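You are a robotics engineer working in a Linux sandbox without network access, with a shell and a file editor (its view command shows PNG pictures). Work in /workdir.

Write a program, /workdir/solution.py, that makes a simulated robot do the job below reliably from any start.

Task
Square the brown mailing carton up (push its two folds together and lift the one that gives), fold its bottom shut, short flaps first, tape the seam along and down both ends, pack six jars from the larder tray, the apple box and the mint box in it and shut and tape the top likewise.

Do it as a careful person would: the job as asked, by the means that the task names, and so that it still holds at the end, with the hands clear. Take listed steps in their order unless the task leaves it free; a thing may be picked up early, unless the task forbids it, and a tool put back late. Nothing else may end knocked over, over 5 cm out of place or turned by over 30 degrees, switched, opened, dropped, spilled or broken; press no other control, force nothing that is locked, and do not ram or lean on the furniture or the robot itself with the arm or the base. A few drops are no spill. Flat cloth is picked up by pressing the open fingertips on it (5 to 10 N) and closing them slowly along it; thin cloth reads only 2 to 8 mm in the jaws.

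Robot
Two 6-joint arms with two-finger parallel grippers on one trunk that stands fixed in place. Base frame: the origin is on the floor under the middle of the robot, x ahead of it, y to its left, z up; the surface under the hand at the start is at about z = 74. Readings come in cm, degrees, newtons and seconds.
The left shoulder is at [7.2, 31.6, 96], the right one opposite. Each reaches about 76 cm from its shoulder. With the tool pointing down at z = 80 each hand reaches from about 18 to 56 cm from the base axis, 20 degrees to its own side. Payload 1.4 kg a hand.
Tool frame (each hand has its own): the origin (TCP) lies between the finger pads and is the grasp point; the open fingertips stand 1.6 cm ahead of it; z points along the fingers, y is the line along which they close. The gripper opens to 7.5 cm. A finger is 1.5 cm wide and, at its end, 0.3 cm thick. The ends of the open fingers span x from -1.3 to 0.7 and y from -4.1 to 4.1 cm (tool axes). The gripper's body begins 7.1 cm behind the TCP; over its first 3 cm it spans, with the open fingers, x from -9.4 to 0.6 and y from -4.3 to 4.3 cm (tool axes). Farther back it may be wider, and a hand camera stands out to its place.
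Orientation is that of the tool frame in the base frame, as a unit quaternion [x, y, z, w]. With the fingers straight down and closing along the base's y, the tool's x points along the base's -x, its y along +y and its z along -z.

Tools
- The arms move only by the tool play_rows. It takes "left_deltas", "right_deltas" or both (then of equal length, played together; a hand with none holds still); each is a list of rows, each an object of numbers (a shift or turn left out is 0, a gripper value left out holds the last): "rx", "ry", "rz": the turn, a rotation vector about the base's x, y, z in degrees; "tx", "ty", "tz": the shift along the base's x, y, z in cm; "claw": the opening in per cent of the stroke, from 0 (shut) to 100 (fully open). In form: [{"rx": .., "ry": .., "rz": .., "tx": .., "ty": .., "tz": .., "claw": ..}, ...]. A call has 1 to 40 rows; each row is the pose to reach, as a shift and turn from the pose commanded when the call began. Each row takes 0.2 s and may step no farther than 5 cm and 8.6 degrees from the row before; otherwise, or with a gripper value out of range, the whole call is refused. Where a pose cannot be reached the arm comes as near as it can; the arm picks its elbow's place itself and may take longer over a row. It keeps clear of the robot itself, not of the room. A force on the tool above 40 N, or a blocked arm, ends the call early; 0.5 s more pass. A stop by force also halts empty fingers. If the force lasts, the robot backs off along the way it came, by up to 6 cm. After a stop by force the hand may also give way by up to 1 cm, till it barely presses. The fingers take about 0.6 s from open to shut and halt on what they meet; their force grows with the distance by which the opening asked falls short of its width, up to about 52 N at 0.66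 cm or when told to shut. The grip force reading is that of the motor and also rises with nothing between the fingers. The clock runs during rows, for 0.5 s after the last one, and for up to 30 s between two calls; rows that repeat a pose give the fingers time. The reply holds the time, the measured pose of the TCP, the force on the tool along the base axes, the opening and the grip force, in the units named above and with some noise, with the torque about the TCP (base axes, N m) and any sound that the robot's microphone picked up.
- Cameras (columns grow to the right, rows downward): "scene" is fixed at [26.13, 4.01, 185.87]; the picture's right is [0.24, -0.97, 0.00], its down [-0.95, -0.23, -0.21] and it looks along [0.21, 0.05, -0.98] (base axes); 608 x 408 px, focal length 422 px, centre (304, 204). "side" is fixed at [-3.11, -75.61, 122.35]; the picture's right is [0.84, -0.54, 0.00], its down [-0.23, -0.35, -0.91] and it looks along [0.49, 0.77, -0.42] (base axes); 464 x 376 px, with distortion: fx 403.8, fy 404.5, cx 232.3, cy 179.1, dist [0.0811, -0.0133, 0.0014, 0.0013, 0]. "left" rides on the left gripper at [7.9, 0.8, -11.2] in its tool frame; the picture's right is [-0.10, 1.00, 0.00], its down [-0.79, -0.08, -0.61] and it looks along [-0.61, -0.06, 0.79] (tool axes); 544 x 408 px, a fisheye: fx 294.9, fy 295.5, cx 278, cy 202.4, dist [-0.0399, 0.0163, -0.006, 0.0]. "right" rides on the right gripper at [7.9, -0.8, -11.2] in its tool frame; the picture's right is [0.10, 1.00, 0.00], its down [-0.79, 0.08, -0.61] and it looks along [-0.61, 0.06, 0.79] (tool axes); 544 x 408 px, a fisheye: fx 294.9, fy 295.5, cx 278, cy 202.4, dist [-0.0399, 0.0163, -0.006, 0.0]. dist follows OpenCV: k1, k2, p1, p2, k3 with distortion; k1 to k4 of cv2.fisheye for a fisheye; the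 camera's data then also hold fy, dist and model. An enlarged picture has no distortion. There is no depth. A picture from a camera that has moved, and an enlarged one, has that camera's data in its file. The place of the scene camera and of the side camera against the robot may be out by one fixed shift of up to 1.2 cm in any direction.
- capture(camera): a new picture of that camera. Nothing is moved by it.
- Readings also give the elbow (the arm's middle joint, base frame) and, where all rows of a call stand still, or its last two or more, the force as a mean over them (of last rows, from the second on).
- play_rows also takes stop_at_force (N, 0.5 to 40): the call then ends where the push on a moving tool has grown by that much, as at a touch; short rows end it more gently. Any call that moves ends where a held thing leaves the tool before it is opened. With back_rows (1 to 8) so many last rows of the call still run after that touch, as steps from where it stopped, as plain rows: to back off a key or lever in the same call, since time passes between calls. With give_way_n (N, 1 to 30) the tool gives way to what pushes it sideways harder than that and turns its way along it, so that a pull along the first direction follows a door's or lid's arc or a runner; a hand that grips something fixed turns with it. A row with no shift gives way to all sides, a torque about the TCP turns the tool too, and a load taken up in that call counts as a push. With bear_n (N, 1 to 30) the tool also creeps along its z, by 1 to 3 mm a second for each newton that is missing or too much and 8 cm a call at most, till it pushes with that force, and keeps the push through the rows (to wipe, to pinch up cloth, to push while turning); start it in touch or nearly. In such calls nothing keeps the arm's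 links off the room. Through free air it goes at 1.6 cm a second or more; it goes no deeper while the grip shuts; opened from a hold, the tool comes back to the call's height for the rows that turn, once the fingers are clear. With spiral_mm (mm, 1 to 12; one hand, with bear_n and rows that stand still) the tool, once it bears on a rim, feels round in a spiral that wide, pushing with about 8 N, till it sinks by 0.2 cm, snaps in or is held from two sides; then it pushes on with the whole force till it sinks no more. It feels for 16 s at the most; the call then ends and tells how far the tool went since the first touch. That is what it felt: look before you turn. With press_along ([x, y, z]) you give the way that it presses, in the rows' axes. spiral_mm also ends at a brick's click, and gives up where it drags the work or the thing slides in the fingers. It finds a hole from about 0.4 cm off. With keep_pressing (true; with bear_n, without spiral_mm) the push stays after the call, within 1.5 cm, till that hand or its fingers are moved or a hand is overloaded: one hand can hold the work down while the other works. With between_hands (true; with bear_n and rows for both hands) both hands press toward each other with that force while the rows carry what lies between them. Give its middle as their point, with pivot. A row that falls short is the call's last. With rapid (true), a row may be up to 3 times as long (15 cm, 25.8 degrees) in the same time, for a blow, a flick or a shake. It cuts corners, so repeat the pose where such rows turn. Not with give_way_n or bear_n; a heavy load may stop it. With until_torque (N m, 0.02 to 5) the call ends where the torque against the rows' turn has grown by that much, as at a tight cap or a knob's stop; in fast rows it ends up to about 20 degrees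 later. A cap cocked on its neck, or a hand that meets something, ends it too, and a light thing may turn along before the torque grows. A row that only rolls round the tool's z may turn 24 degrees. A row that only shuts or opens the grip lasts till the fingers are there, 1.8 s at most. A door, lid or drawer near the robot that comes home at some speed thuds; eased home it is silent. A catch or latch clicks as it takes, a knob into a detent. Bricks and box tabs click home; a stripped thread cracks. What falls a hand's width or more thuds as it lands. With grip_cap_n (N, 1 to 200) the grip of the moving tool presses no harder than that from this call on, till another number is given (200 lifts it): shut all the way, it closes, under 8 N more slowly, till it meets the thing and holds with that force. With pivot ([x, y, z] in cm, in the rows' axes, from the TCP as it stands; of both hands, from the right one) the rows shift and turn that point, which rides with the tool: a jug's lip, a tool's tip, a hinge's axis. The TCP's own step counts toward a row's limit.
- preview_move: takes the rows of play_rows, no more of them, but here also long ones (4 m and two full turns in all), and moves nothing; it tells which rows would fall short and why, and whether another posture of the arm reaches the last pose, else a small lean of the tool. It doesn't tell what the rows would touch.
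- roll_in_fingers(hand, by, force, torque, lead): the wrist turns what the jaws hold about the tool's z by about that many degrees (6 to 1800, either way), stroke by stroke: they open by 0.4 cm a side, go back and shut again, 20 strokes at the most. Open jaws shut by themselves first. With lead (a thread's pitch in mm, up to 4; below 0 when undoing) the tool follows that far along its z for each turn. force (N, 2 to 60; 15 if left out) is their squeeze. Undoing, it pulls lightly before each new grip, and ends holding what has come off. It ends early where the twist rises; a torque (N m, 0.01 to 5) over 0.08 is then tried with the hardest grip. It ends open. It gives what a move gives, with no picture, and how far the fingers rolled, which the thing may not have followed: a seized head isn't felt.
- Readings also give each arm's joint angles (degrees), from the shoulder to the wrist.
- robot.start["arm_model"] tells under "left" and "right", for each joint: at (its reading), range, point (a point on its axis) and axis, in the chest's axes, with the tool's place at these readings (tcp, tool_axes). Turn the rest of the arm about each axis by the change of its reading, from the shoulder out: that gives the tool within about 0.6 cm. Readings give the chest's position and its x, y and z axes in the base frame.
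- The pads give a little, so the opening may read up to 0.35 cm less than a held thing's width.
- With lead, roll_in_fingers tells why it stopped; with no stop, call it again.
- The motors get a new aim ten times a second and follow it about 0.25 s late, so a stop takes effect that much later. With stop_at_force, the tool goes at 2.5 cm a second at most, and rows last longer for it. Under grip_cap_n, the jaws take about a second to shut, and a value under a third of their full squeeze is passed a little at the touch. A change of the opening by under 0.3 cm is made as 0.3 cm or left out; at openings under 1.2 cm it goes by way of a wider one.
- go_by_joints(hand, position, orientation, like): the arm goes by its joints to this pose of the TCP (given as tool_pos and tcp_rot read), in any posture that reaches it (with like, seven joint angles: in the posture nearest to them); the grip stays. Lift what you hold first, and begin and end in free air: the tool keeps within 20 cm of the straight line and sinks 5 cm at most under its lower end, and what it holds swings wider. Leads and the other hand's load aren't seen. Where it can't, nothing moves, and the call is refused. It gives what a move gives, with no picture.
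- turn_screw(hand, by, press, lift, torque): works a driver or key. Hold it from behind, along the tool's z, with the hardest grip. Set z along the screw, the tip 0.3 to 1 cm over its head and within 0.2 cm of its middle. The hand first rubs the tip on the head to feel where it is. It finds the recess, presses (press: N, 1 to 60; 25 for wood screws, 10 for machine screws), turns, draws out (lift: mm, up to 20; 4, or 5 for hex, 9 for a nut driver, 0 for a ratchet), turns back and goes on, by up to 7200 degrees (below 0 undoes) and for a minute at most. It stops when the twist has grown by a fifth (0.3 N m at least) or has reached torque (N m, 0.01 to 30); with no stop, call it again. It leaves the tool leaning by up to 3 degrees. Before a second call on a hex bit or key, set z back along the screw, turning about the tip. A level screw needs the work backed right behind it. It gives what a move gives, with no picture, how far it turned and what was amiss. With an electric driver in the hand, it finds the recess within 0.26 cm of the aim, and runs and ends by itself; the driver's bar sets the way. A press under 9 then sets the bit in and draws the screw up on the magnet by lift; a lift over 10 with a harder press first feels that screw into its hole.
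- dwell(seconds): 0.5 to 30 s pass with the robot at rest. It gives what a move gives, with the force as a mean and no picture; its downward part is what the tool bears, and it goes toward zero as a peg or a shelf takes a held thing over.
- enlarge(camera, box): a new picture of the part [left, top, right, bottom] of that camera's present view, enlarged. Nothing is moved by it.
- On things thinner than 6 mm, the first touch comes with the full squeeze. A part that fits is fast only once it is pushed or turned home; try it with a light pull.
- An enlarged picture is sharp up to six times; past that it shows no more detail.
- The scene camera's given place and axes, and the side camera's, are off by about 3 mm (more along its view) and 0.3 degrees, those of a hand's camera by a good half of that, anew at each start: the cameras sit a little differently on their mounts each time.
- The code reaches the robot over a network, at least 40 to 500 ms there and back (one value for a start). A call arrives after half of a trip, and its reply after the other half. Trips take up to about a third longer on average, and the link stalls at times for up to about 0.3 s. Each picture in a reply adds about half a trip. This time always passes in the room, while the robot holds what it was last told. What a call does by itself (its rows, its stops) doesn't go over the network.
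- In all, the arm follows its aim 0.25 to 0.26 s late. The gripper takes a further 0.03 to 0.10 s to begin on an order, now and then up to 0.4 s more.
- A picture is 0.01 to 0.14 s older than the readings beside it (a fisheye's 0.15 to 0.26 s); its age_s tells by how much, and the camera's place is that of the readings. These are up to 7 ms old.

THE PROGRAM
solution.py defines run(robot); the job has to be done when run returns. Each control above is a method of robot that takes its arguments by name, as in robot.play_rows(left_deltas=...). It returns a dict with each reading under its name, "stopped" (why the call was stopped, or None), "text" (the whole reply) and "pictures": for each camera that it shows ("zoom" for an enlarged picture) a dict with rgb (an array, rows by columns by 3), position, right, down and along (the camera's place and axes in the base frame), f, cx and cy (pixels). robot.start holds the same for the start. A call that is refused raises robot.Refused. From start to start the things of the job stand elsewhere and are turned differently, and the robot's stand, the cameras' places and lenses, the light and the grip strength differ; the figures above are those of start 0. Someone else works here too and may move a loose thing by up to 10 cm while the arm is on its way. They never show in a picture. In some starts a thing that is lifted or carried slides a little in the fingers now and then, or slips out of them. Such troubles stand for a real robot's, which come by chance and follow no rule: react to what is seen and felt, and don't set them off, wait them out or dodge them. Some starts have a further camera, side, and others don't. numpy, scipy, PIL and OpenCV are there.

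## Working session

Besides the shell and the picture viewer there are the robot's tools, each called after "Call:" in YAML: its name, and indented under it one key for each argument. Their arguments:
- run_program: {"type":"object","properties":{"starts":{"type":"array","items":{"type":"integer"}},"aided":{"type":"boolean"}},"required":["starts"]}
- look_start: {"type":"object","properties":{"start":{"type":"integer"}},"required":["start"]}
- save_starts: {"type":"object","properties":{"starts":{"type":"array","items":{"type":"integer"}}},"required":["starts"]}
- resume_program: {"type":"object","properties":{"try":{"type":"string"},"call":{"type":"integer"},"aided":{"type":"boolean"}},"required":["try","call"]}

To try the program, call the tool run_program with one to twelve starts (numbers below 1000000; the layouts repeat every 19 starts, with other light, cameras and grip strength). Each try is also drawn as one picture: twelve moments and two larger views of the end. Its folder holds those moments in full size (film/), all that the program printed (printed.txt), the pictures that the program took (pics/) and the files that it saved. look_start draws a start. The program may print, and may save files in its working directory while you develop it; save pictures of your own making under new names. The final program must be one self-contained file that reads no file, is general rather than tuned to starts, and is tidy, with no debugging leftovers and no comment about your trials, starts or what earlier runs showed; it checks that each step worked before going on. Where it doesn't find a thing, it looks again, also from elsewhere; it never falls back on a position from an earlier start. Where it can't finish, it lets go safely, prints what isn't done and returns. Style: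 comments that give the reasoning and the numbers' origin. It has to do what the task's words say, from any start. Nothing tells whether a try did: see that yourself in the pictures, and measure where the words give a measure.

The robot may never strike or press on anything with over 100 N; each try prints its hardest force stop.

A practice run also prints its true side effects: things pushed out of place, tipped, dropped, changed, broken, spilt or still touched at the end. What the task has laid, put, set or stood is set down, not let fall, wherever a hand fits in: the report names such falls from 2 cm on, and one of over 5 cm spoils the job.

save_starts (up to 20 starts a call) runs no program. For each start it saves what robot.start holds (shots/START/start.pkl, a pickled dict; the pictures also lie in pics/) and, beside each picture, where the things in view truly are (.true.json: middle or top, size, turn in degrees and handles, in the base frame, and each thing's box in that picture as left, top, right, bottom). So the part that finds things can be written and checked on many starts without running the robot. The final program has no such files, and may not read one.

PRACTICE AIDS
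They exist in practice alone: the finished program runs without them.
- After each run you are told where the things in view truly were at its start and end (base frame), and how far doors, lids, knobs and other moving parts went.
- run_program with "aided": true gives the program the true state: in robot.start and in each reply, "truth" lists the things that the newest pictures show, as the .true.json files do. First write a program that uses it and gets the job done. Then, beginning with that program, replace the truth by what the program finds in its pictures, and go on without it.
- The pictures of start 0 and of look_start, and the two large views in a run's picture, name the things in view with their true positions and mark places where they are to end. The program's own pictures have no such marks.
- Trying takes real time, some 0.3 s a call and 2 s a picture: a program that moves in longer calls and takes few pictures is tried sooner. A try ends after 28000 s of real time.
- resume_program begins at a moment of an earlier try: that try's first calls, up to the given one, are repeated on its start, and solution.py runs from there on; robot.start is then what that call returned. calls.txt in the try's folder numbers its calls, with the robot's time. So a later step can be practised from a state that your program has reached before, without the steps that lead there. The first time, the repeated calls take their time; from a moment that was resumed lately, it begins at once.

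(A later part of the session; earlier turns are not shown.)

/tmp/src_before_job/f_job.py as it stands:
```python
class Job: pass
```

```bash
cd /workdir && cat src/e_world.py src/e_xfit.py
```

```text
# ------------------------------------------------------- things and their holds

BOXES = {"apple box": "red", "mint box": "green"}
HOVER = 7.0       # the height over a grip from which a thing is looked at, and to which it is lifted


def tip_at(point, R, tip=TIP):
    """The tool pose with these axes that puts a point of the fingers at a place."""
    return Pose(point - R @ tip, R)


def claw_for(gap):
    return 100 * min(gap, STROKE) / STROKE


class Thing:
    """A loose thing: where it is, its shape as balls, its weight (N) and where that acts, and its width in the jaws."""

    def __init__(self, name, pose, balls, weight, middle, width):
        self.name, self.pose, self.balls, self.weight, self.middle, self.width = name, pose, balls, weight, middle, width
        self.squeeze = 12 if name in BOXES else 200      # light card is spoilt by a hard grip
        self.lift = 14 if name == "gun" else HOVER       # the gun's nose may droop in the fingers

    def carried(self, grip):
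        """The room that it needs in the tool's frame; for the gun, that includes 30 degrees of droop."""
        drooped = [placed(Pose().turned(EY, 30, grip.p), self.balls[::2])] * (self.name == "gun")
        return placed(grip.inv(), np.vstack([self.balls] + drooped))

    def jaws(self, grip):
        """Its width between the fingers in this grip."""
        return BOX[0] if self.name in BOXES and abs(grip.R[0, 1]) > 0.7 else self.width

    def distance(self, balls):
        return Balls(placed(self.pose, self.balls)).distance(balls)


def ring(middle, radius, n, size):
    return np.array([[*(middle + radius * level(360 * k / n)), size] for k in range(n)])


JAR_BALLS = np.vstack([ring(vec(0, 0, z), JAR_RADIUS - 0.8, 8, 0.8) for z in (-0.8, -5.8)] + [chain((0, 0, -2.5), (0, 0, -4.1), JAR_RADIUS)])
BOX_BALLS = np.column_stack([brick(BOX * (-0.5, -0.5, -1) + 0.7, BOX * (0.5, 0.5, 0) - 0.7), np.full(27, 0.85)])
GUN_BALLS = np.vstack([ring(HUB + z * EZ, 4.0, 14, 1.35) for z in (-1.5, 1.3)] + [
    chain((-12, 0, 0), (0, 0, 0), 1.3), chain(ROLLER - 1.7 * EZ, ROLLER + 1.7 * EZ, ROLLER_RADIUS),
    chain((15.5, 0, -2), (15.5, 0, 2), 0.9), chain((16, -3, -2.2), (1, -2, -2.2), 0.7),
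    chain((15.5, 0, -2.2), (9, 2, -2.2), 0.7), chain((-0.6, 0, -2.2), (-0.6, 3.4, -2.2), 0.7)])

# The carton's frame lies under its middle, z toward the flaps that are worked on, x toward the left arm.
# The flaps are named by the way they face; FIRST and SECOND are the long ones in the order of folding.
NEAR, FAR, FIRST, SECOND = range(4)
FACING = (EX, -EX, -EY, EY)
HALF_LONG, HALF_WIDE, HINGE_TO_EDGE = (LONG + CARD) / 2, (WIDE + CARD) / 2, 7.6
# Height of the long flaps' hinges with the carton on its open flaps, and on its shut bottom; the short ones' lie 0.4 lower.
ON_FLAPS, ON_BOTTOM, FLOOR = 17.2, 9.8, 0.75


def flap_frame(flap, height, angle):
    """At the middle of a flap's hinge: x out of its outer face, z toward its free edge. Upright is 0 degrees, shut 90."""
    out, short = FACING[flap], flap in (NEAR, FAR)
    along = np.cross(EZ, out)
    hinge = out * (HALF_LONG if short else HALF_WIDE) + (height - 0.4 * short) * EZ
    return Pose(hinge, np.column_stack([out, along, EZ])).turned(along, -angle)


def on_flap(flap, height, angle, radius, shift=0.0):
    return flap_frame(flap, height, angle)(CARD / 2, 0, radius) + shift


class Carton:
    """The opened carton; skew is the angle by which its walls are out of square."""

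    def __init__(self, pose, height, angles=(0, 0, 0, 0), skew=0.0, taped=False):
        self.pose, self.height, self.angles, self.skew, self.taped = pose, height, list(angles), skew, taped

    def changed(self, pose=None, skew=None, flap=None, angle=None):
        angles = [angle if k == flap else a for k, a in enumerate(self.angles)]
        return Carton(pose or self.pose, self.height, angles, self.skew if skew is None else skew, self.taped)

    def panels(self):
        """The four walls and the four flaps, each as its frame (see flap_frame), half width and length."""
        sin, cos = level(self.skew)[1::-1]
        along, across = WIDE / 2 * sin, WIDE / 2 * (1 - cos)
        sheared = [Pose(across * EY).turned(EZ, self.skew, LONG / 2 * FACING[k] + across * EY) for k in (NEAR, FAR)]
        sheared += [Pose((along, 2 * across, 0)), Pose((-along, 0, 0))]
        walls = [(k, 180, ((WIDE, LONG)[k >= FIRST] + CARD * cos) / 2, self.height - 0.4 * (k < FIRST)) for k in range(4)]
        flaps = [(k, a, (7.2, LONG / 2)[k >= FIRST], HINGE_TO_EDGE) for k, a in enumerate(self.angles)]
        return [(self.pose @ sheared[k] @ flap_frame(k, self.height, a), half, length) for k, a, half, length in walls + flaps]

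    def distance(self, balls):
        return min(Block(frame @ Pose((0, 0, length / 2)), (CARD, 2 * half, length)).distance(balls) for frame, half, length in self.panels())


def flat_block(flat):
    return Block(flat @ Pose((0, 0, 0.55)), (FLAT_WIDE, FLAT_LONG, 1.1))


# Squaring, in the flat carton's frame. The lower long wall stays on the bench; the short wall to its right swings up.
LEFT_STOP, RIGHT_LIFT = vec(-0.3, -0.3, 1.6), vec(-0.3, -STROKE / 2, 1.6)
SWING_Y = FLAT_LONG / 2 - LONG


def drag(side, rise=0.0):
    """Shut fingertips on top of the flat carton; leaning, they reach further."""
    return tip_at(vec(-2, 11 * hand_sign(side), 1.0 + rise), down(0, 20, -30 * hand_sign(side)))


def left_stop(apart=0.0, rise=0.0):
    """The shut left fingers stand on the bench at the left fold, leaning out so that the wall can rise past them."""
    return tip_at(vec(-2, FLAT_LONG / 2 + apart, 0.33 + rise), rot(EX, -30) @ down(), LEFT_STOP)


def right_lift(angle, apart=0.0, rise=0.0):
    """The outer right finger's inner face on the right fold, with the short wall raised to this angle."""
    fold = vec(-2, SWING_Y, 0.23 + rise) + rot(EX, -angle) @ vec(0, -WIDE, 0) - apart * EY
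    return tip_at(fold, rot(EX, 14 + angle / 6) @ down(), RIGHT_LIFT)


def right_straddle(angle, lean=12, drop=1.45):
    """The right hand astride the upper right corner: one finger beside the short wall, the other on top of the carton."""
    a = math.radians(angle)
    corner = vec(-2, SWING_Y - WIDE * math.cos(a), 0.7 + WIDE * math.sin(a))
    point = corner + vec(0, drop / math.tan(a) - CARD / math.sin(a), -drop)
    return tip_at(point, rot(EY, -22) @ rot(EX, lean) @ down(), RIGHT_LIFT)


def lying_pose(flat):
    """The squared carton as it lies where the flat one was, its bottom flaps toward the robot."""
    return flat @ Pose((FLAT_WIDE / 2, SWING_Y + LONG / 2, WIDE / 2 + CARD), np.column_stack([EY, -EZ, -EX]))


def tube(flat, angle):
    """The carton that lay flat there, with its short walls raised to this angle."""
    return Carton(lying_pose(flat).shifted(-WIDE / 2 * math.cos(math.radians(angle)) * flat.R[:, 1]), ON_FLAPS, skew=angle - 90)


SLANTS = (42, 36, 48, 30, 54)


def flap_hold(height, slant, bend):
    """The left hand on the upper long flap. It comes in at a slant and bends the flap out, as a level wrist is out of reach."""
    hold = Pose((0.5, -HALF_WIDE, height + 5.9), tool_axes(rot(EY, slant) @ -EZ, EX))
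    return hold.turned(EX, bend, vec(0, -HALF_WIDE, height))


def raising(lying, standing, height, slant):
    """The left hand's way from the lying carton to the standing one, which keeps 2 cm above the bench."""
    tall = height + HINGE_TO_EDGE
    middle, hull = vec(0, 0, tall / 2), brick((-11, -7.85, 0), (11, 7.85, tall))
    turn, path = heading(standing.R[:, 0]) - heading(lying.R[:, 0]), []
    for t in np.linspace(0, 1, 13):
        R = rot(EZ, t * turn) @ lying.R @ rot(EX, 90 * t)
        pose = tip_at((1 - t) * lying(middle) + t * standing(middle), R, middle)
        path.append(pose.shifted((TABLE + 2 * min(1, 8 * t) - pose(hull)[:, 2].min()) * EZ) @ flap_hold(height, slant, 18 - 8 * t))
    return path


# Folding, in the carton's frame. The empty carton weighs 1 N and a flap resists with 3 to 4 N, so every
# push on a flap has to point mostly downward, or the carton slides or tips.
TIP_EDGE = vec(0.3, 0, 1.6)
FORK_X = {FIRST: 8.2, SECOND: 6.5}


def short_fold(flap, height, angle):
    """The nearly level backs of the shut right fingers on a short flap's edge; late in the fold, their tips on its face."""
    R = rot(EX, -14 if flap == FAR else -8) @ down(heading(-FACING[flap]), -30)
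    up_the_back = np.interp(angle, [0, 45, 65, 75], [3, 2.4, 2, 0])
    point = on_flap(flap, height, angle, np.interp(angle, [65, 75], [HINGE_TO_EDGE, 5.6]), -0.5 * EY)
    return tip_at(point, R, vec(-0.5, 0, 1.6) + up_the_back * vec(-0.69, 0, -0.72))


def bar(height, rise):
    """The right hand laid on its back: fingertips and heel, 11 cm apart, hold both short flaps down."""
    return tip_at(vec(5.8, 2.8, height - 0.22 + rise), rot(EX, -2 * max(rise - 2, 0)) @ down(180, -35), vec(-0.5, 0, 1.6))


def fork(flap, height, angle, wider=0.0):
    """The left hand astride a long flap, and its opening. The outer pad bears on the edge, where it does not slip,
    and the inner fingertip keeps it there; then the hand stands up and opens, so that both tips end on the lid."""
    out = FACING[flap]
    axis = np.cross(out, EZ)
    if flap == FIRST:
        gap = np.interp(angle, [0, 10, 20, 30, 40, 52, 62, 72, 82, 90], [3.1, 2.25, 1.65, 1.2, 0.8, 0.8, 1.7, 2.6, 3.1, 3.3])
    else:
        gap = np.interp(angle, [0, 20, 40, 52, 62, 72, 90], [3.6, 2.6, 2.0, 2.0, 3.4, 4.8, 4.8])
    roll = np.interp(angle, [0, 52, 62, 72, 82, 90], [50, 50, 44, 22, 8, 0])
    R = rot(axis, roll) @ down(180, 58)
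    depth = np.interp(angle, [0, 40, 60, 80], [1.8, 1.6, 1.6, 1.9])
    point = on_flap(flap, height, angle, HINGE_TO_EDGE, FORK_X[flap] * EX) - depth * rot(axis, max(angle, roll)) @ EZ
    return tip_at(point, R, vec(0.5, np.sign(out @ R[:, 1]) * (gap + wider) / 2, 1.6)), gap + wider


def pin(height):
    """The shut right fingers on the first long flap."""
    return tip_at(on_flap(FIRST, height, 90, 5.8, -2 * EX), down(-90, 18), TIP_EDGE)


def corner_holds(height):
    """The left fingers on the lid's near corner. The hand leans far out, so that the forearm passes beside the gun's handle;
    the fingers stay side by side, since the edge of one that lies flat on the lid digs into it."""
    return [tip_at(vec(9.3, -6.3, height + 0.25), rot(level(90 + toward), -lean) @ down(toward + roll), TIP_EDGE)
            for lean, toward, roll in ((55, 140, 30), (60, 140, 15), (64, 130, 15))]


# The gun can be reached where it lies only with the camera toward the handle's end, and can tape only with it over the roll.
CARRY_GRIPS = [Pose((-3.4, 0, z), down(0, lean)) for z in (-0.7, 0.2) for lean in (25, 12, 38, 50)]
TAPE_GRIP = Pose((-1.6, 0, -0.7), down(180))
# The roller's way round the near corner (x, height over the lid, the gun's pitch), clear of the corner itself.
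ROUND_CORNER = ((10.3, 1.5, 38), (12.2, 1.5, 44), (13.1, 0.6, 48), (13.1, -1.3, 50))


def gun_at(height, x, z, pitch, y=0.0):
    """The gun in the carton's frame, by its roller's place over the lid; at no pitch it hangs straight down."""
    R = rot(EY, pitch) @ np.column_stack([-EZ, -EX, EY])
    return tip_at(vec(x, y, height + 0.25 + z), R, ROLLER)


# Where the standing carton's end walls are pinched to lay it down: level with its weight, and 4 cm beside it.
PINCH = vec(0, 4, 10.8)
PINCH_TIPS = dict(left=vec(-0.5, 0, 1.6), right=vec(0.6, 0, 1.6))
PINCH_LYING = PINCH[1] + HALF_WIDE + CARD / 2       # its height when the carton lies
PINCH_CLEAR = 17.5                                  # and when the carton's farthest corner swings 1.5 cm over the bench


def pinch(side, axis, apart=0.0):
    """One corner of a shut hand's tips on an end wall, so that the carton can swing round the axis frame's x."""
    R = down(160, 60) @ rot(EZ, -90) if side == "left" else down(-40, 55) @ rot(EZ, 65)
    return axis @ tip_at((HALF_LONG + CARD / 2 + apart) * hand_sign(side) * EX, R, PINCH_TIPS[side])


def beside_pinch(side, axis):
    pose = pinch(side, axis, 2)
    return pose.shifted(3 * EZ - 5 * pose.R[:, 2])


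def laid_down(spot):
    """The taped carton as it lies with its pinched places over this spot, its open flaps toward the robot."""
    return spot @ Pose((0, PINCH[2] - ON_BOTTOM - HINGE_TO_EDGE, HALF_WIDE + CARD / 2), np.column_stack([EX, -EZ, EY]))


# Places in the carton for six jars and then the boxes: x, y, the hand's heading, its lean toward the camera, and the offset
# at which it comes down. They are the outcome of a numerical search for the widest gap, 0.9 cm, that hand and load keep
# on their way down from the flaps and from what is packed before.
Slot = collections.namedtuple("Slot", "x y yaw lean dx dy")
SLOTS = [Slot(*s) for s in (
    (4.3, 4.7, 279, 2, -0.8, -1.2), (7.9, 0.3, 169, 3, -0.6, -0.7), (4.3, -4.4, 133, 10, -1.5, 0.7), (0.9, -0.1, 186, 0, -1.5, 0),
    (-2.0, -4.7, 90, 3, -2.9, 0.9), (-1.5, 4.7, 274, 3, -2.9, -0.9), (-7.7, -2.6, 363, 23, 0.5, 2.0), (-7.2, 4.0, 309, 5, 0.2, -0.6))]


def top_grip(yaw, lean):
    """The pads on the upper 1.8 cm of a jar or box."""
    return tip_at(vec(0, 0, -0.7), down(yaw, -lean), vec(-0.3, 0, 0.5))


def slot_pose(slot, tall):
    return Pose((slot.x, slot.y, FLOOR + tall), rot(EZ, slot.yaw))


# ----------------------------------------------------------- seeing the carton

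def silhouette(view, balls, grow=0.0):
    """The pixels that these balls cover."""
    mask = np.zeros(view.rgb.shape[:2], np.uint8)
    for ball in balls:
        if (ball[:3] - view.pose.p) @ view.pose.R[:, 2] > 1:
            middle = np.clip(view.pixel(ball[:3]), -4000, 4000).round().astype(int)
            cv2.circle(mask, tuple(map(int, middle)), int((ball[3] + grow) * cm_in_pixels(view, ball[:3])), 1, -1)
    return mask > 0


class EdgeMap:
    """The straight edges of a picture, as vectors at twice their direction, so that an edge's two senses are one."""

    def __init__(self, view, hidden):
        self.view = view
        c = blur(log_colours(view.rgb), 0.8)
        # Card and wood differ more in tint than in brightness.
        gy, gx = np.gradient(2 * c - c.mean(-1, keepdims=True), axis=(0, 1))
        xx, yy, xy = (blur((a * b).mean(-1), 1.0) for a, b in ((gx, gx), (gy, gy), (gx, gy)))
        size = np.sqrt(xx + yy) + 1e-6
        shown = (~hidden).astype(np.float32)
        field = np.dstack([yy - xx, -2 * xy]) * (shown / (size * (size + 0.015)))[..., None]
        # Taking off the wider neighbourhood leaves nothing of the wood's grain.
        self.fine, self.coarse = (np.dstack([(blur(field, a) - blur(field, b)) * gain * shown[..., None], shown])
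                                  for a, b, gain in ((1.0, 6.0, 1.6), (2.5, 10.0, 2.0)))

    def score(self, points, ways, weights, shifts=np.zeros(3), coarse=False):
        """The length of edge (cm) found at these points, less a fifth of what is in view; one for each shift."""
        step = self.view.pixel(points + 0.1 * ways) - self.view.pixel(points)
        u, v = step.T / (np.linalg.norm(step, axis=1) + 1e-9)
        wanted = np.column_stack([u * u - v * v, 2 * u * v, np.full(len(u), -0.2)]) * weights[:, None]
        found = pick(self.coarse if coarse else self.fine, self.view.pixel(points + shifts[..., None, :]))
        return (found * wanted).sum((-1, -2))


def carton_lines(carton, panels):
    """The carton's edges as (start, end, plainness, panel); an unbent crease hardly shows."""
    for k, (frame, half, length) in enumerate(panels):
        if k < 4:
            # A wall's frame is that of a flap folded down inside, so its x points inward.
            across = [(-0.1, length, 1.0)] + [(-0.2, DEEP - 0.8 * (k < FIRST), 0.3)] * (carton.height == ON_FLAPS)
        else:
            across = [(0.1, 0, np.interp(abs(carton.angles[k - 4]), [10, 40], [0.3, 1]))]
            across += [(0, length - TAPE_WIDTH / 2, 0.4) if carton.taped and k - 4 >= FIRST else (0, length, 1.0)]
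        for x, z, weight in across:
            yield frame(x, -half, z), frame(x, half, z), weight, k
        for y in (-half, half):
            yield frame(0, y, 0), frame(0, y, length), 1.0, k


def carton_edges(carton, eye):
    """Points along the edges that the carton does not itself hide from the eye, their directions and weights (cm as seen)."""
    panels, rows = carton.panels(), []
    for a, b, weight, k in carton_lines(carton, panels):
        size = np.linalg.norm(np.cross(b - a, unit(a + b - 2 * eye)))
        n = math.ceil(size / 0.8)
        rows.append(np.column_stack([a + np.outer((np.arange(n) + 0.5) / n, b - a), np.tile([*unit(b - a), weight * size / n, k], (n, 1))]))
    rows = np.vstack(rows)
    for k, (frame, half, length) in enumerate(panels):
        p, e = frame.inv()(rows[:, :3]), frame.inv()(eye)
        t = p[:, 0] / (p[:, 0] - e[0] + 1e-9)
        hit = np.abs(p + t[:, None] * (e - p) - (0, 0, length / 2))
        rows = rows[(rows[:, 7] == k) | (np.abs(p[:, 0]) < 0.22) | (t < 0) | (hit[:, 1] > half + 0.1) | (hit[:, 2] > length / 2 + 0.1)]
    points, ways, weights = rows[:, :3], rows[:, 3:6], rows[:, 6]

    # Edges that fall together in the picture share one edge's worth.
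    sight = points - eye
    sight /= np.linalg.norm(sight, axis=1, keepdims=True)
    normal = np.cross(sight, ways)
    normal /= np.linalg.norm(normal, axis=1, keepdims=True) + 1e-9
    seen = sight * np.linalg.norm(points.mean(0) - eye)
    i, j = spatial.cKDTree(seen).query_pairs(1.0, output_type="ndarray").T
    apart = seen[i] - seen[j]
    aside = (apart * normal[i]).sum(1)
    along = np.sqrt(np.maximum((apart ** 2).sum(1) - aside ** 2, 0))
    alike = np.maximum(1 - along / 0.8, 0) * np.exp(-(aside / 0.45) ** 2) * (normal[i] * normal[j]).sum(1) ** 8
    crowd = weights + np.bincount(i, alike * weights[j], len(rows)) + np.bincount(j, alike * weights[i], len(rows))
    return points, ways, weights / np.maximum(crowd / 0.8, 1)


def fit_carton(edges, guess, reach, turn, flaps=(), skews=()):
    """The carton within reach cm and turn degrees of the guess that the edges bear out best, and its score."""
    eye, middle = edges.view.pose.p, guess.pose(0, 0, guess.height - DEEP / 2)

    def doubt(c):
        shift = np.linalg.norm(c.pose(0, 0, guess.height - DEEP / 2) - middle)
        return (3 * (shift / reach + c.pose.gap(guess.pose)[1] / turn) + 0.05 * abs(c.skew - guess.skew)
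                + 0.08 * np.minimum(np.abs(np.subtract(c.angles, guess.angles)), 60).sum())

    def score(c):
        return edges.score(*carton_edges(c, eye)) - doubt(c)

    def slide(c, coarse):
        points, ways, weights = carton_edges(c, eye)

        def moved_score(pose):
            move = pose @ Pose(-middle)
            return edges.score(move(points), ways @ move.R.T, weights, coarse=coarse) - doubt(c.changed(move @ c.pose))

        return c.changed(climb(moved_score, Pose(middle), 0.3 if coarse else 0.15)[0] @ Pose(-middle) @ c.pose)

    def bend(c):
        for flap in flaps:
            c = max((c.changed(flap=flap, angle=a) for a in [c.angles[flap], *range(-24, 109, 4)]), key=score)
        return max([c] + [c.changed(skew=s) for s in skews], key=score)

    span = np.arange(-reach, reach + 0.01, 0.5)
    shifts = np.stack(np.meshgrid(span, span, [0.0]), -1).reshape(-1, 3)
    trials = []
    for yaw in np.arange(-turn, turn + 0.01, 2.5):
        pose = guess.pose.turned(EZ, yaw, middle)
        scores = edges.score(*(a[::2] for a in carton_edges(guess.changed(pose), eye)), shifts, True)
        trials += [(scores[k], pose.shifted(shifts[k])) for k in np.argsort(-scores)[:8]]
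    starts = [guess.pose]
    for _, pose in sorted(trials, key=lambda t: -t[0]):
        if len(starts) < 4 and all(pose.gap(p)[0] > 1.1 or pose.gap(p)[1] > 4 for p in starts[1:]):
            starts.append(pose)
    fits = sorted((slide(slide(guess.changed(pose), True), False) for pose in starts), key=score)
    found = max((slide(bend(c), False) for c in fits[-2:]), key=score)
    points, ways, weights = carton_edges(found, eye)
    in_view = weights @ pick(edges.fine, edges.view.pixel(points))[:, 2]
    return found, edges.score(points, ways, weights) / (in_view + 5)
```

```bash
cd /workdir && sed -n 1,420p src/f_job.py
```

```text
# ------------------------------------------------------------------ planning

def best(candidates, margins, enough=2.0):
    """The first candidate with enough margin everywhere, or else the one whose least margin is greatest; and that margin."""
    found, most = None, -np.inf
    for candidate in candidates:
        least = np.inf
        for margin in margins(candidate):
            least = min(least, margin)
            if least <= most:
                break
        else:
            found, most = candidate, least
            if most >= enough:
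                break
    return found, most


def places(xs, ys, yaws, near):
    """Poses on a grid at the height of a given one, the nearest to it first."""
    poses = [(x, y, yaw) for x in xs for y in ys for yaw in yaws]
    poses.sort(key=lambda p: math.hypot(p[0] - near.p[0], p[1] - near.p[1], wrap(p[2] - heading(near.R[:, 0])) / 4))
    return (place(*p, near.p[2]) for p in poses)


class Work:
    """The room that a stage of the job takes, in the carton's frame: holds (side, pose, claw), loose shapes, and the
    points that need the bench under them."""

    def __init__(self, holds, shapes, feet):
        self.holds, self.shapes, self.feet = holds, shapes, feet

    def at(self, frame):
        return Work([(s, frame @ p, c) for s, p, c in self.holds], [placed(frame, b) for b in self.shapes], frame(self.feet))


def squaring_work():
    holds = [("left", left_stop(1.2), 0), ("right", right_lift(2, 1.2), 100)] + [("right", right_lift(a), 100) for a in (50, 90)]
    holds += [("right", right_straddle(a), 100) for a in (92, 132)] + [(s, drag(s), 0) for s in SIDES]
    wall = lattice((-FLAT_WIDE / 2, -WIDE, 0), (FLAT_WIDE / 2, 0, 0))
    shapes = [lattice((-FLAT_WIDE / 2, -FLAT_LONG / 2, 0.5), (FLAT_WIDE / 2, FLAT_LONG / 2, 0.5)),
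              placed(Pose((0, FLAT_LONG / 2, 0), rot(EX, -135)), wall)]
    return Work(holds, shapes, brick((-6, -FLAT_LONG / 2, 0), (6, FLAT_LONG / 2, 0)))


def raising_work(lying, standing, height, slant):
    path = raising(lying, standing, height, slant)
    poses = [path[0].shifted(-5 * path[0].R[:, 2]), *path[::2], standing @ flap_hold(height, slant, 0)]
    return Work([("left", p, 60) for p in poses], [], [])


def sealing_work(height):
    guns = [gun_at(height, *p) for p in ((-16, -5, -10), (-10, 1.7, 0), (8, 1.2, 25), (12.55, -5, 50), (12.55, -5, 26))]
    holds = [("right", short_fold(f, height, a), 0) for f in (NEAR, FAR) for a in (0, 45, 105)]
    holds += [("left", fork(f, height, a)[0], 60) for f in (FIRST, SECOND) for a in (0, 52, 90)]
    holds += [("right", bar(height, 0), 0), ("right", bar(height, 6), 0), ("right", pin(height), 0)]
    holds += [("right", g @ TAPE_GRIP, 30) for g in guns]
    if height == ON_FLAPS:
        holds += pinch_holds(Pose(PINCH))
    else:
        for k, slot in enumerate(SLOTS):
            hold = slot_pose(slot, JAR_HEIGHT if k < 6 else BOX[2]) @ top_grip(0, slot.lean)
            holds += [("left" if k < 6 else "right", hold.shifted(rise * EZ), 75) for rise in (0, 6)]
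    body = lattice((-11.4, -7.9, 0), (11.4, 7.9, height + FLAP), 2.5)
    return Work(holds, [body] + [placed(g, GUN_BALLS) for g in guns], brick((-7, -3.5, 0), (7, 3.5, 0)) * (1.25 if height == ON_FLAPS else 1))


def pinch_holds(axis):
    raised = Pose((*axis.p[:2], PINCH_CLEAR))
    return [(s, p, 0) for s in SIDES for p in (pinch(s, axis), pinch(s, raised), beside_pinch(s, axis))]


def laying_work():
    """In the frame of the spot over which the carton is laid down."""
    return Work(pinch_holds(Pose((0, 0, PINCH_LYING))), [lattice((-11.4, -9, 0), (11.4, 15, 18), 2.5)], brick((-8, -6, 0), (8, 3, 0)))


# ------------------------------------------------------------------- the job

PARK = {s: Pose((14, 56 * hand_sign(s), 98), down(60 * hand_sign(s))) for s in SIDES}
READY = {s: Pose((27, 42 * hand_sign(s), 100), down(20 * hand_sign(s), 15)) for s in SIDES}


GUN_START = (-19, -2, -15)


class Strip:
    """One strip of tape: up the far end, along the seam and down the near end, where tilting the gun back cuts it.

    The tape takes from 3 N on, and is heard coming off the roll. A push would make the roller jump at the corners,
    so it is lifted round them.
    """
    END = HALF_LONG + CARD / 2 + ROLLER_RADIUS

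    def __init__(self, rig, carton):
        self.rig, self.frame, self.height = rig, carton.pose, carton.height
        self.stop, self.fix, self.harder = (*GUN_START, 0, 0), np.zeros(3), 1.0
        rig.right.contact, rig.right.held, rig.heard = TAPE_GRIP.inv()(ROLLER), placed(TAPE_GRIP.inv(), GUN_BALLS), ""

    def miss(self):
        """From the roller to where it should be."""
        arm = self.rig.right
        return vec(self.stop[0], 0, self.stop[1] + self.height + 0.25) - self.frame.inv()(arm.at(arm.contact))

    def go(self, *stops, step=0.8):
        """Each stop: the roller's x and height over the lid, the gun's pitch, and the push along x and z. Tells what was heard."""
        rows, before = [], len(self.rig.heard)
        for goal in stops:
            change = np.abs(np.subtract(goal, self.stop))
            n = math.ceil(max(math.hypot(*change[:2]) / step, change[2] / 4, change[3:].max() / 2, 0.1))
            for x, z, pitch, along, up in np.linspace(self.stop, goal, n + 1)[1:]:
                gun = self.frame @ gun_at(self.height, x, z, pitch).shifted(self.fix)
                rows.append((gun @ TAPE_GRIP, 0, self.harder * self.frame.R @ vec(along, 0, up)))
            self.stop = goal
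        self.rig.play(dict(right=rows + rows[-1:]))
        Bench.note(self, "roller", self.stop[:2], self.miss())
        return self.rig.heard[before:]

    def settle(self, keep):
        """Friction leaves the roller, 18 cm from the fingers, up to a centimetre off: aim that much further."""
        for _ in range(3):
            if np.abs(self.miss()).max() < 0.45:
                break
            self.fix += 0.8 * self.miss()
            self.go(self.stop)
        self.fix *= keep

    def lay(self, *stops):
        """Rolls on under pressure; where no tape comes off, goes over it again harder. Tells whether the strip goes on."""
        back = self.stop
        for _ in range(3):
            heard = self.go(*stops)
            if "snap" in self.rig.heard or np.abs(self.miss()).max() > 2:
                break
            if "rip" in heard:
                return True
            self.harder += 0.2
            self.go(back)
        return False

    def begin(self):
        end = self.END
        self.go((-end - 1, -5, -10, 0, 0), step=1.5)
        self.settle(EY)
        if not self.lay((-end, -5, -10, 6.5, 0), (-end, -4.4, -9, 6.5, 0.7)):
            return False
        self.go((-end, -0.9, -3, 6.5, 0.7))
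        self.go((-12.7, -0.7, -3, 0.5, 0), (-12.7, 1, -1, 0.5, 0), (-11.8, 1.7, 0, 0, 0), (-10.2, 1.7, 0, 0, 0))
        self.settle(EX + EY)
        self.go((-10.2, 1.2, 0, 0, -8))
        self.fix[0] = 0
        return self.lay((-3, 1.2, 5, 0.5, -8))

    def end(self):
        end = self.END
        if not (self.lay((4, 1.2, 12, 0.5, -8)) and self.lay((8, 1.2, 25, 0.5, -8), (10.1, 1.2, 36, 0.3, -7.5))):
            return False
        # On the lid the roller reads 0.35 cm low; any more or less is an error of height that holds for the corner too.
        self.frame = self.frame.shifted(np.clip(0.35 - self.miss()[2], -0.7, 0.7) * EZ)
        self.go(*[(*stop, 0, 0) for stop in ROUND_CORNER])
        self.settle(EY + EZ)
        self.harder = 1.0
        self.go((end, -1.3, 50, -6, 0))
        self.fix[2] = 0
        return self.lay((end, -5.1, 50, -6, -0.5)) and any("snap" in self.go((end, -5.1, pitch, -5, 0)) for pitch in (42, 34, 26))

    def let_up(self):
        """Takes the roller off the carton, wherever the strip has ended."""
        x, z, pitch = self.stop[:3]
        if z < 0:
            self.go((math.copysign(13.2, x), z, pitch, 0, 0), (math.copysign(16, x), z, min(pitch, 30), 0, 0))
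        else:
            self.go((x, z + 0.5, pitch, 0, 0), (x, z + 6, min(pitch, 30), 0, 0))

    def leave(self):
        self.go((self.stop[0], 6, self.stop[2], 0, 0), (-6, 8, 0, 0, 0), step=2)


class Bench:
    """What stands on the bench, and the handling of single things."""

    def __init__(self, robot):
        self.rig = Rig(robot)
        self.things = self.rig.obstacles
        self.in_hand = {}

    def map(self):
        bench = map_bench(self.rig)
        middle = bench.seen & (np.abs(bench.points[..., 1]) < 45) & (np.abs(bench.points[..., 0] - 55) < 20)
        bench.wood = self.rig.wood["scene"] = wood_tint(bench.rgb[middle])
        return bench

    def survey(self):
        rig = self.rig
        rig.move(**PARK, step=4.5, turn=8.2)
        bench = self.map()
        inside = np.abs(find_flat_carton(bench)[0].inv()(bench.points))
        calibrate(rig, bench, bench.seen & ((inside[..., 0] > FLAT_WIDE / 2 + 3) | (inside[..., 1] > FLAT_LONG / 2 + 3)))
        self.corner = vec(*find_bench_edges(bench))
        # The instruction card stands at the back of the bench, 52 cm or more behind its edge.
        self.things["card"] = Block(Pose((self.corner[0] + 57, 0, TABLE)), (10, 200, 70))
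        for _ in range(3):
            rig.move(**PARK, step=4.5, turn=8.2)
            missing = self.take_stock(self.map())
            if not missing:
                return
        raise Failed("cannot find " + ", ".join(missing))

    def support(self, points):
        """How far these points are inside the bench's front edge and right end."""
        return np.min(np.atleast_2d(points)[:, :2] - self.corner)

    def take_stock(self, bench):
        """Finds the things of the job on a map of the bench; tells which are missing."""
        def on_bench(poses):
            return [p for p in poses if self.support(p.p) > 0 and p.p[0] < self.corner[0] + 50 and p.p[1] < self.corner[1] + 112]

        middle = self.corner + (25, 56)
        self.flat, _ = find_flat_carton(bench)
        self.things["carton"] = flat_block(self.flat)
        gun, jars = find_gun(bench, middle, 56), on_bench(find_jars(bench, middle, 56))[:6]
        if gun is None or len(jars) < 6:
            return ["the tape gun"] * (gun is None) + ["six jars"] * (len(jars) < 6)
        self.things["gun"] = Thing("gun", gun, GUN_BALLS, 3.7, vec(4, 1.5, 0), 2.2)
        for k, pose in enumerate(jars):
            self.things["jar %d" % k] = Thing("jar %d" % k, pose, JAR_BALLS, 1.5, vec(0, 0, -3.3), 2 * JAR_RADIUS)
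        low, high = (f([p.p for p in jars], axis=0) for f in (np.min, np.max))
        self.things["tray"] = Block(Pose((*(low + high)[:2] / 2, TABLE + 0.7)), (*(high - low)[:2] + 10, 1.4))
        for name, colour in BOXES.items():
            found = on_bench(find_boxes(bench, colour, middle, 56, gun=gun))
            if not found:
                return ["the " + name]
            self.things[name] = Thing(name, found[0], BOX_BALLS, 0.5, vec(0, 0, -3.6), BOX[1])
        return []

    def margins(self, work, ignore=()):
        """One by one: the support, the room to the joint limits (4 degrees count as 1 cm), and the distance to other things."""
        arms = self.rig.arms
        if len(work.feet):
            yield self.support(work.feet)
        for side, pose, _ in work.holds:
            yield arms[side].room(pose) / 4
        others = [thing for name, thing in self.things.items() if name not in ignore]
        for balls in itertools.chain(work.shapes, (arms[s].shape(p, c) for s, p, c in work.holds)):
            yield min(thing.distance(balls) for thing in others)

    def search(self, thing, view, half):
        """Where a view shows a thing of this kind within half cm of its last place, not counting its known fellows."""
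        middle = thing.pose.p
        if thing.name == "gun":
            found = [p for p in [find_gun(view, thing.pose(HUB), half)] if p]
        elif thing.name in BOXES:
            gun = self.things.get("gun")
            found = find_boxes(view, BOXES[thing.name], middle, half, gun=gun and gun.pose)
            found = [p.turned(EZ, 180) if p.gap(thing.pose)[1] > 90 else p for p in found]
        else:
            fellows = [t.pose for name, t in self.things.items() if name.startswith("jar") and t is not thing]
            found = find_jars(view, middle, half, middle[2] - JAR_HEIGHT - TABLE)
            found = [Pose(p.p, thing.pose.R) for p in found if all(p.gap(f)[0] > 3 for f in fellows)]
        return min(found, key=lambda p: p.gap(thing.pose)[0], default=None)

    def refind(self, thing, side=None):
        """Looks where a thing is now: from the hand over it, else from above with the hands out of the way."""
        rig = self.rig
        found = self.search(thing, rig.look(side), 6) if side else None
        for attempt in range(3):
            if found is None:
                if side or attempt:
                    for s in SIDES:
                        if not rig.arms[s].push.any():
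                            rig.travel(s, (PARK if attempt else READY)[s])
                found = self.search(thing, rig.close_up(thing.pose.p, 22 + 8 * attempt), 16 + 8 * attempt)
        if found is None:
            raise Failed("cannot find the " + thing.name)
        moved, thing.pose = thing.pose.gap(found), found
        return moved[0] + moved[1] / 8

    def reach(self, side, thing, grip, pose=None, ignore=()):
        """The margins for taking a thing by a grip, or for setting it down so at another place."""
        hold = (pose or thing.pose) @ grip
        holds = [(side, hold.shifted(rise * EZ), claw_for(thing.jaws(grip) + 2.5)) for rise in (0, thing.lift)]
        return self.margins(Work(holds, [], []), (thing.name, "tray", "bench", *ignore))

    def take(self, side, thing, grips):
        """Lifts a thing by the first grip that is handy, and tells which that was; None if there is none."""
        rig, arm, misses = self.rig, self.rig.arms[side], 0
        for _ in range(8):
            grip, margin = best(grips, lambda g: self.reach(side, thing, g), 1.0)
            if margin < 0.4:
                return None
            width = thing.jaws(grip)
            claw = claw_for(width + 3)
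            rig.travel(side, (thing.pose @ grip).shifted(HOVER * EZ), claw)
            if self.refind(thing, side) > 1.2:
                continue
            hold = thing.pose @ grip
            rig.move(**{side: [hold.shifted(3.5 * EZ)]}, step=2)
            if not rig.move(**{side: hold}, step=1, hold=1, stop_at_force=18):
                rig.move(**{side: hold}, claw=0, hold=2, grip_cap_n=thing.squeeze)
                if abs(arm.gap - width) < 0.6:
                    arm.carry(thing.carried(grip), grip.inv()(thing.middle), thing.weight)
                    rig.move(**{side: hold.shifted(thing.lift * EZ)}, step=2)
                    if abs(arm.gap - width) < 0.6:
                        self.in_hand[side] = self.things.pop(thing.name), grip
                        return grip
                    arm.carry()
            rig.move(**{side: arm.aim}, claw=claw, hold=1, grip_cap_n=200)
            rig.move(**{side: hold.shifted(HOVER * EZ)}, step=2)
            misses += 1
            if misses == 3:
                break
        raise Failed("cannot get hold of the " + thing.name)

    def lower(self, side, hold):
        """Sinks a held thing to just over its place; tells whether it got there, or nearly so if it hangs lower than it did."""
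        stopped = self.rig.move(**{side: hold.shifted(0.8 * EZ)}, step=1.5, stop_at_force=14)
        return not stopped or self.rig.arms[side].at.p[2] - hold.p[2] < (3.5 if self.in_hand[side][0].name == "gun" else 2)

    def let_go(self, side, pose, opening=2.0):
        """Stands the held thing down from just over its place, opens the fingers and lifts them off it."""
        rig, arm = self.rig, self.rig.arms[side]
        thing, grip = self.in_hand[side]
        hold = pose @ grip
        arm.carry()
        # Heights are known to 0.35 cm; the arm yields by that much at about 6 N.
        hold = Pose((*hold.p[:2], max(hold.p[2] - 0.3, arm.aim.p[2] - (0.2 if arm.adrift else 1.1))), hold.R)
        rig.move(**{side: hold}, step=0.5, hold=1)
        rig.move(**{side: arm.aim}, claw=claw_for(thing.jaws(grip) + opening), hold=2, grip_cap_n=200)
        thing.pose = pose
        self.things[thing.name] = self.in_hand.pop(side)[0]
        rig.move(**{side: hold.shifted(3 * EZ)}, step=2)

    def put(self, side, pose):
        thing, grip = self.in_hand[side]
        hold, self.rig.arms[side].held = pose @ grip, thing.carried(grip)
        self.rig.travel(side, hold.shifted(thing.lift * EZ))
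        self.slid(side)
        if not self.lower(side, hold):
            raise Failed("something is in the way of the " + thing.name)
        self.let_go(side, pose)
        self.rig.move(**{side: hold.shifted(HOVER * EZ)})


class Job(Bench):
    def plan(self):
        """Chooses where the carton is squared, taped and packed, and where the gun waits meanwhile."""
        gun, carton = self.things["gun"], ("carton", "bench")
        squaring, bottom, laying, top = squaring_work(), sealing_work(ON_FLAPS), laying_work(), sealing_work(ON_BOTTOM)

        def sealing_place(work, height, near):
            def margins(frame):
                if height == ON_BOTTOM:     # the packed carton has to leave the gun's own place free
                    yield gun.distance(placed(frame, work.shapes[0]))
                yield from self.margins(work.at(frame), carton + ("gun",))
                yield self.corner_hold(frame, height, ("gun",))[1]
            return best(places(np.arange(34, 49), np.arange(-14, 9), range(110, 139, 4), near), margins)

        self.standing, a = sealing_place(bottom, ON_FLAPS, place(42, -7, 126))
        self.upright, b = sealing_place(top, ON_BOTTOM, place(40, -2, 122))

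        def lane_margins(flat):
            yield from self.margins(squaring.at(flat), carton + ("gun",))
            yield self.slant_for(lying_pose(flat), self.standing, ON_FLAPS, ("gun",))[1]

        def spot_margins(spot):
            yield from self.margins(laying.at(spot), carton + ("gun",))
            yield self.slant_for(laid_down(spot), self.upright, ON_BOTTOM, ("gun",))[1]

        self.lane, c = best(places(np.arange(40, 53, 1.5), np.arange(-24, 9, 1.5), range(-15, 16, 5), self.flat), lane_margins)
        self.spot, d = best(places(np.arange(38, 53, 2), np.arange(-14, 5, 2), range(100, 126, 5), place(42, -6, 115)), spot_margins)
        taken = [squaring.at(self.lane), bottom.at(self.standing), laying.at(self.spot), top.at(self.upright),
                 Work([], [placed(self.flat, squaring.shapes[0])], [])]
        balls = np.vstack([b for w in taken for b in w.shapes[:2] + [self.rig.arms[s].shape(p, k) for s, p, k in w.holds]])
        self.taken = Balls(balls[balls[:, 2] - balls[:, 3] < TABLE + 9])
        self.note("margins", a, b, c, d)
        if min(a, b, c, d) < 0:
            raise Failed("there is no room on the bench to work in")

    def slant_for(self, lying, standing, height, ignore=()):
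        """The slant at which the left hand can best raise the carton, and its margin."""
        return best(SLANTS, lambda s: self.margins(raising_work(lying, standing, height, s), ("carton", "bench", *ignore)))

    def corner_hold(self, frame, height, ignore=()):
        """The left hand's hold that keeps farthest from the gun on its way round the near end, and its margin."""
        guns = [frame @ gun_at(height, *s) for s in ((8, 1.2, 25), *ROUND_CORNER, (12.55, -5, 50), (12.55, -5, 36))]
        swept = Balls(np.vstack([b for g in guns for b in (
            placed(g, GUN_BALLS), placed(g @ TAPE_GRIP, hand_shape(2.2)), arm_shape("right", g @ TAPE_GRIP))]))

        def margins(hold):
            yield swept.distance(arm_shape("left", hold)) - 1.8     # the handle's end sways by that much
            yield swept.distance(placed(hold, hand_shape(0.0))) - 0.5
            yield from self.margins(Work([("left", hold, 0)], [], []), ("carton", *ignore))

        return best([frame @ hold for hold in corner_holds(height)], margins)

    def gun_park(self, grip):
        """A place where the gun is out of the way and can be taken both by this grip and by the one for taping."""
        gun = self.in_hand["right"][0]

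        def margins(pose):
            yield self.support(pose(np.array([HUB, ROLLER, (-1, 0, 0)]))) - 1
            for g in (TAPE_GRIP, grip):
                yield from self.reach("right", gun, g, pose)
            yield from self.margins(Work([], [placed(pose, GUN_BALLS)], []), ("bench",))
            yield self.taken.distance(placed(pose, GUN_BALLS))

        return best(places(np.arange(16, 55, 2), np.arange(-66, -10, 2), range(-180, 180, 10), place(35, -46, 60, TABLE + GUN_Z)), margins)

    def clear_gun(self):
        gun = self.things["gun"]
        grip = self.take("right", gun, CARRY_GRIPS)
        if grip is None:
            raise Failed("the tape gun is out of reach")
        self.gun_home, self.carry_grip = gun.pose, grip
        self.parking, margin = self.gun_park(grip)
        self.note("gun park", margin)
        self.put("right", self.parking)
```

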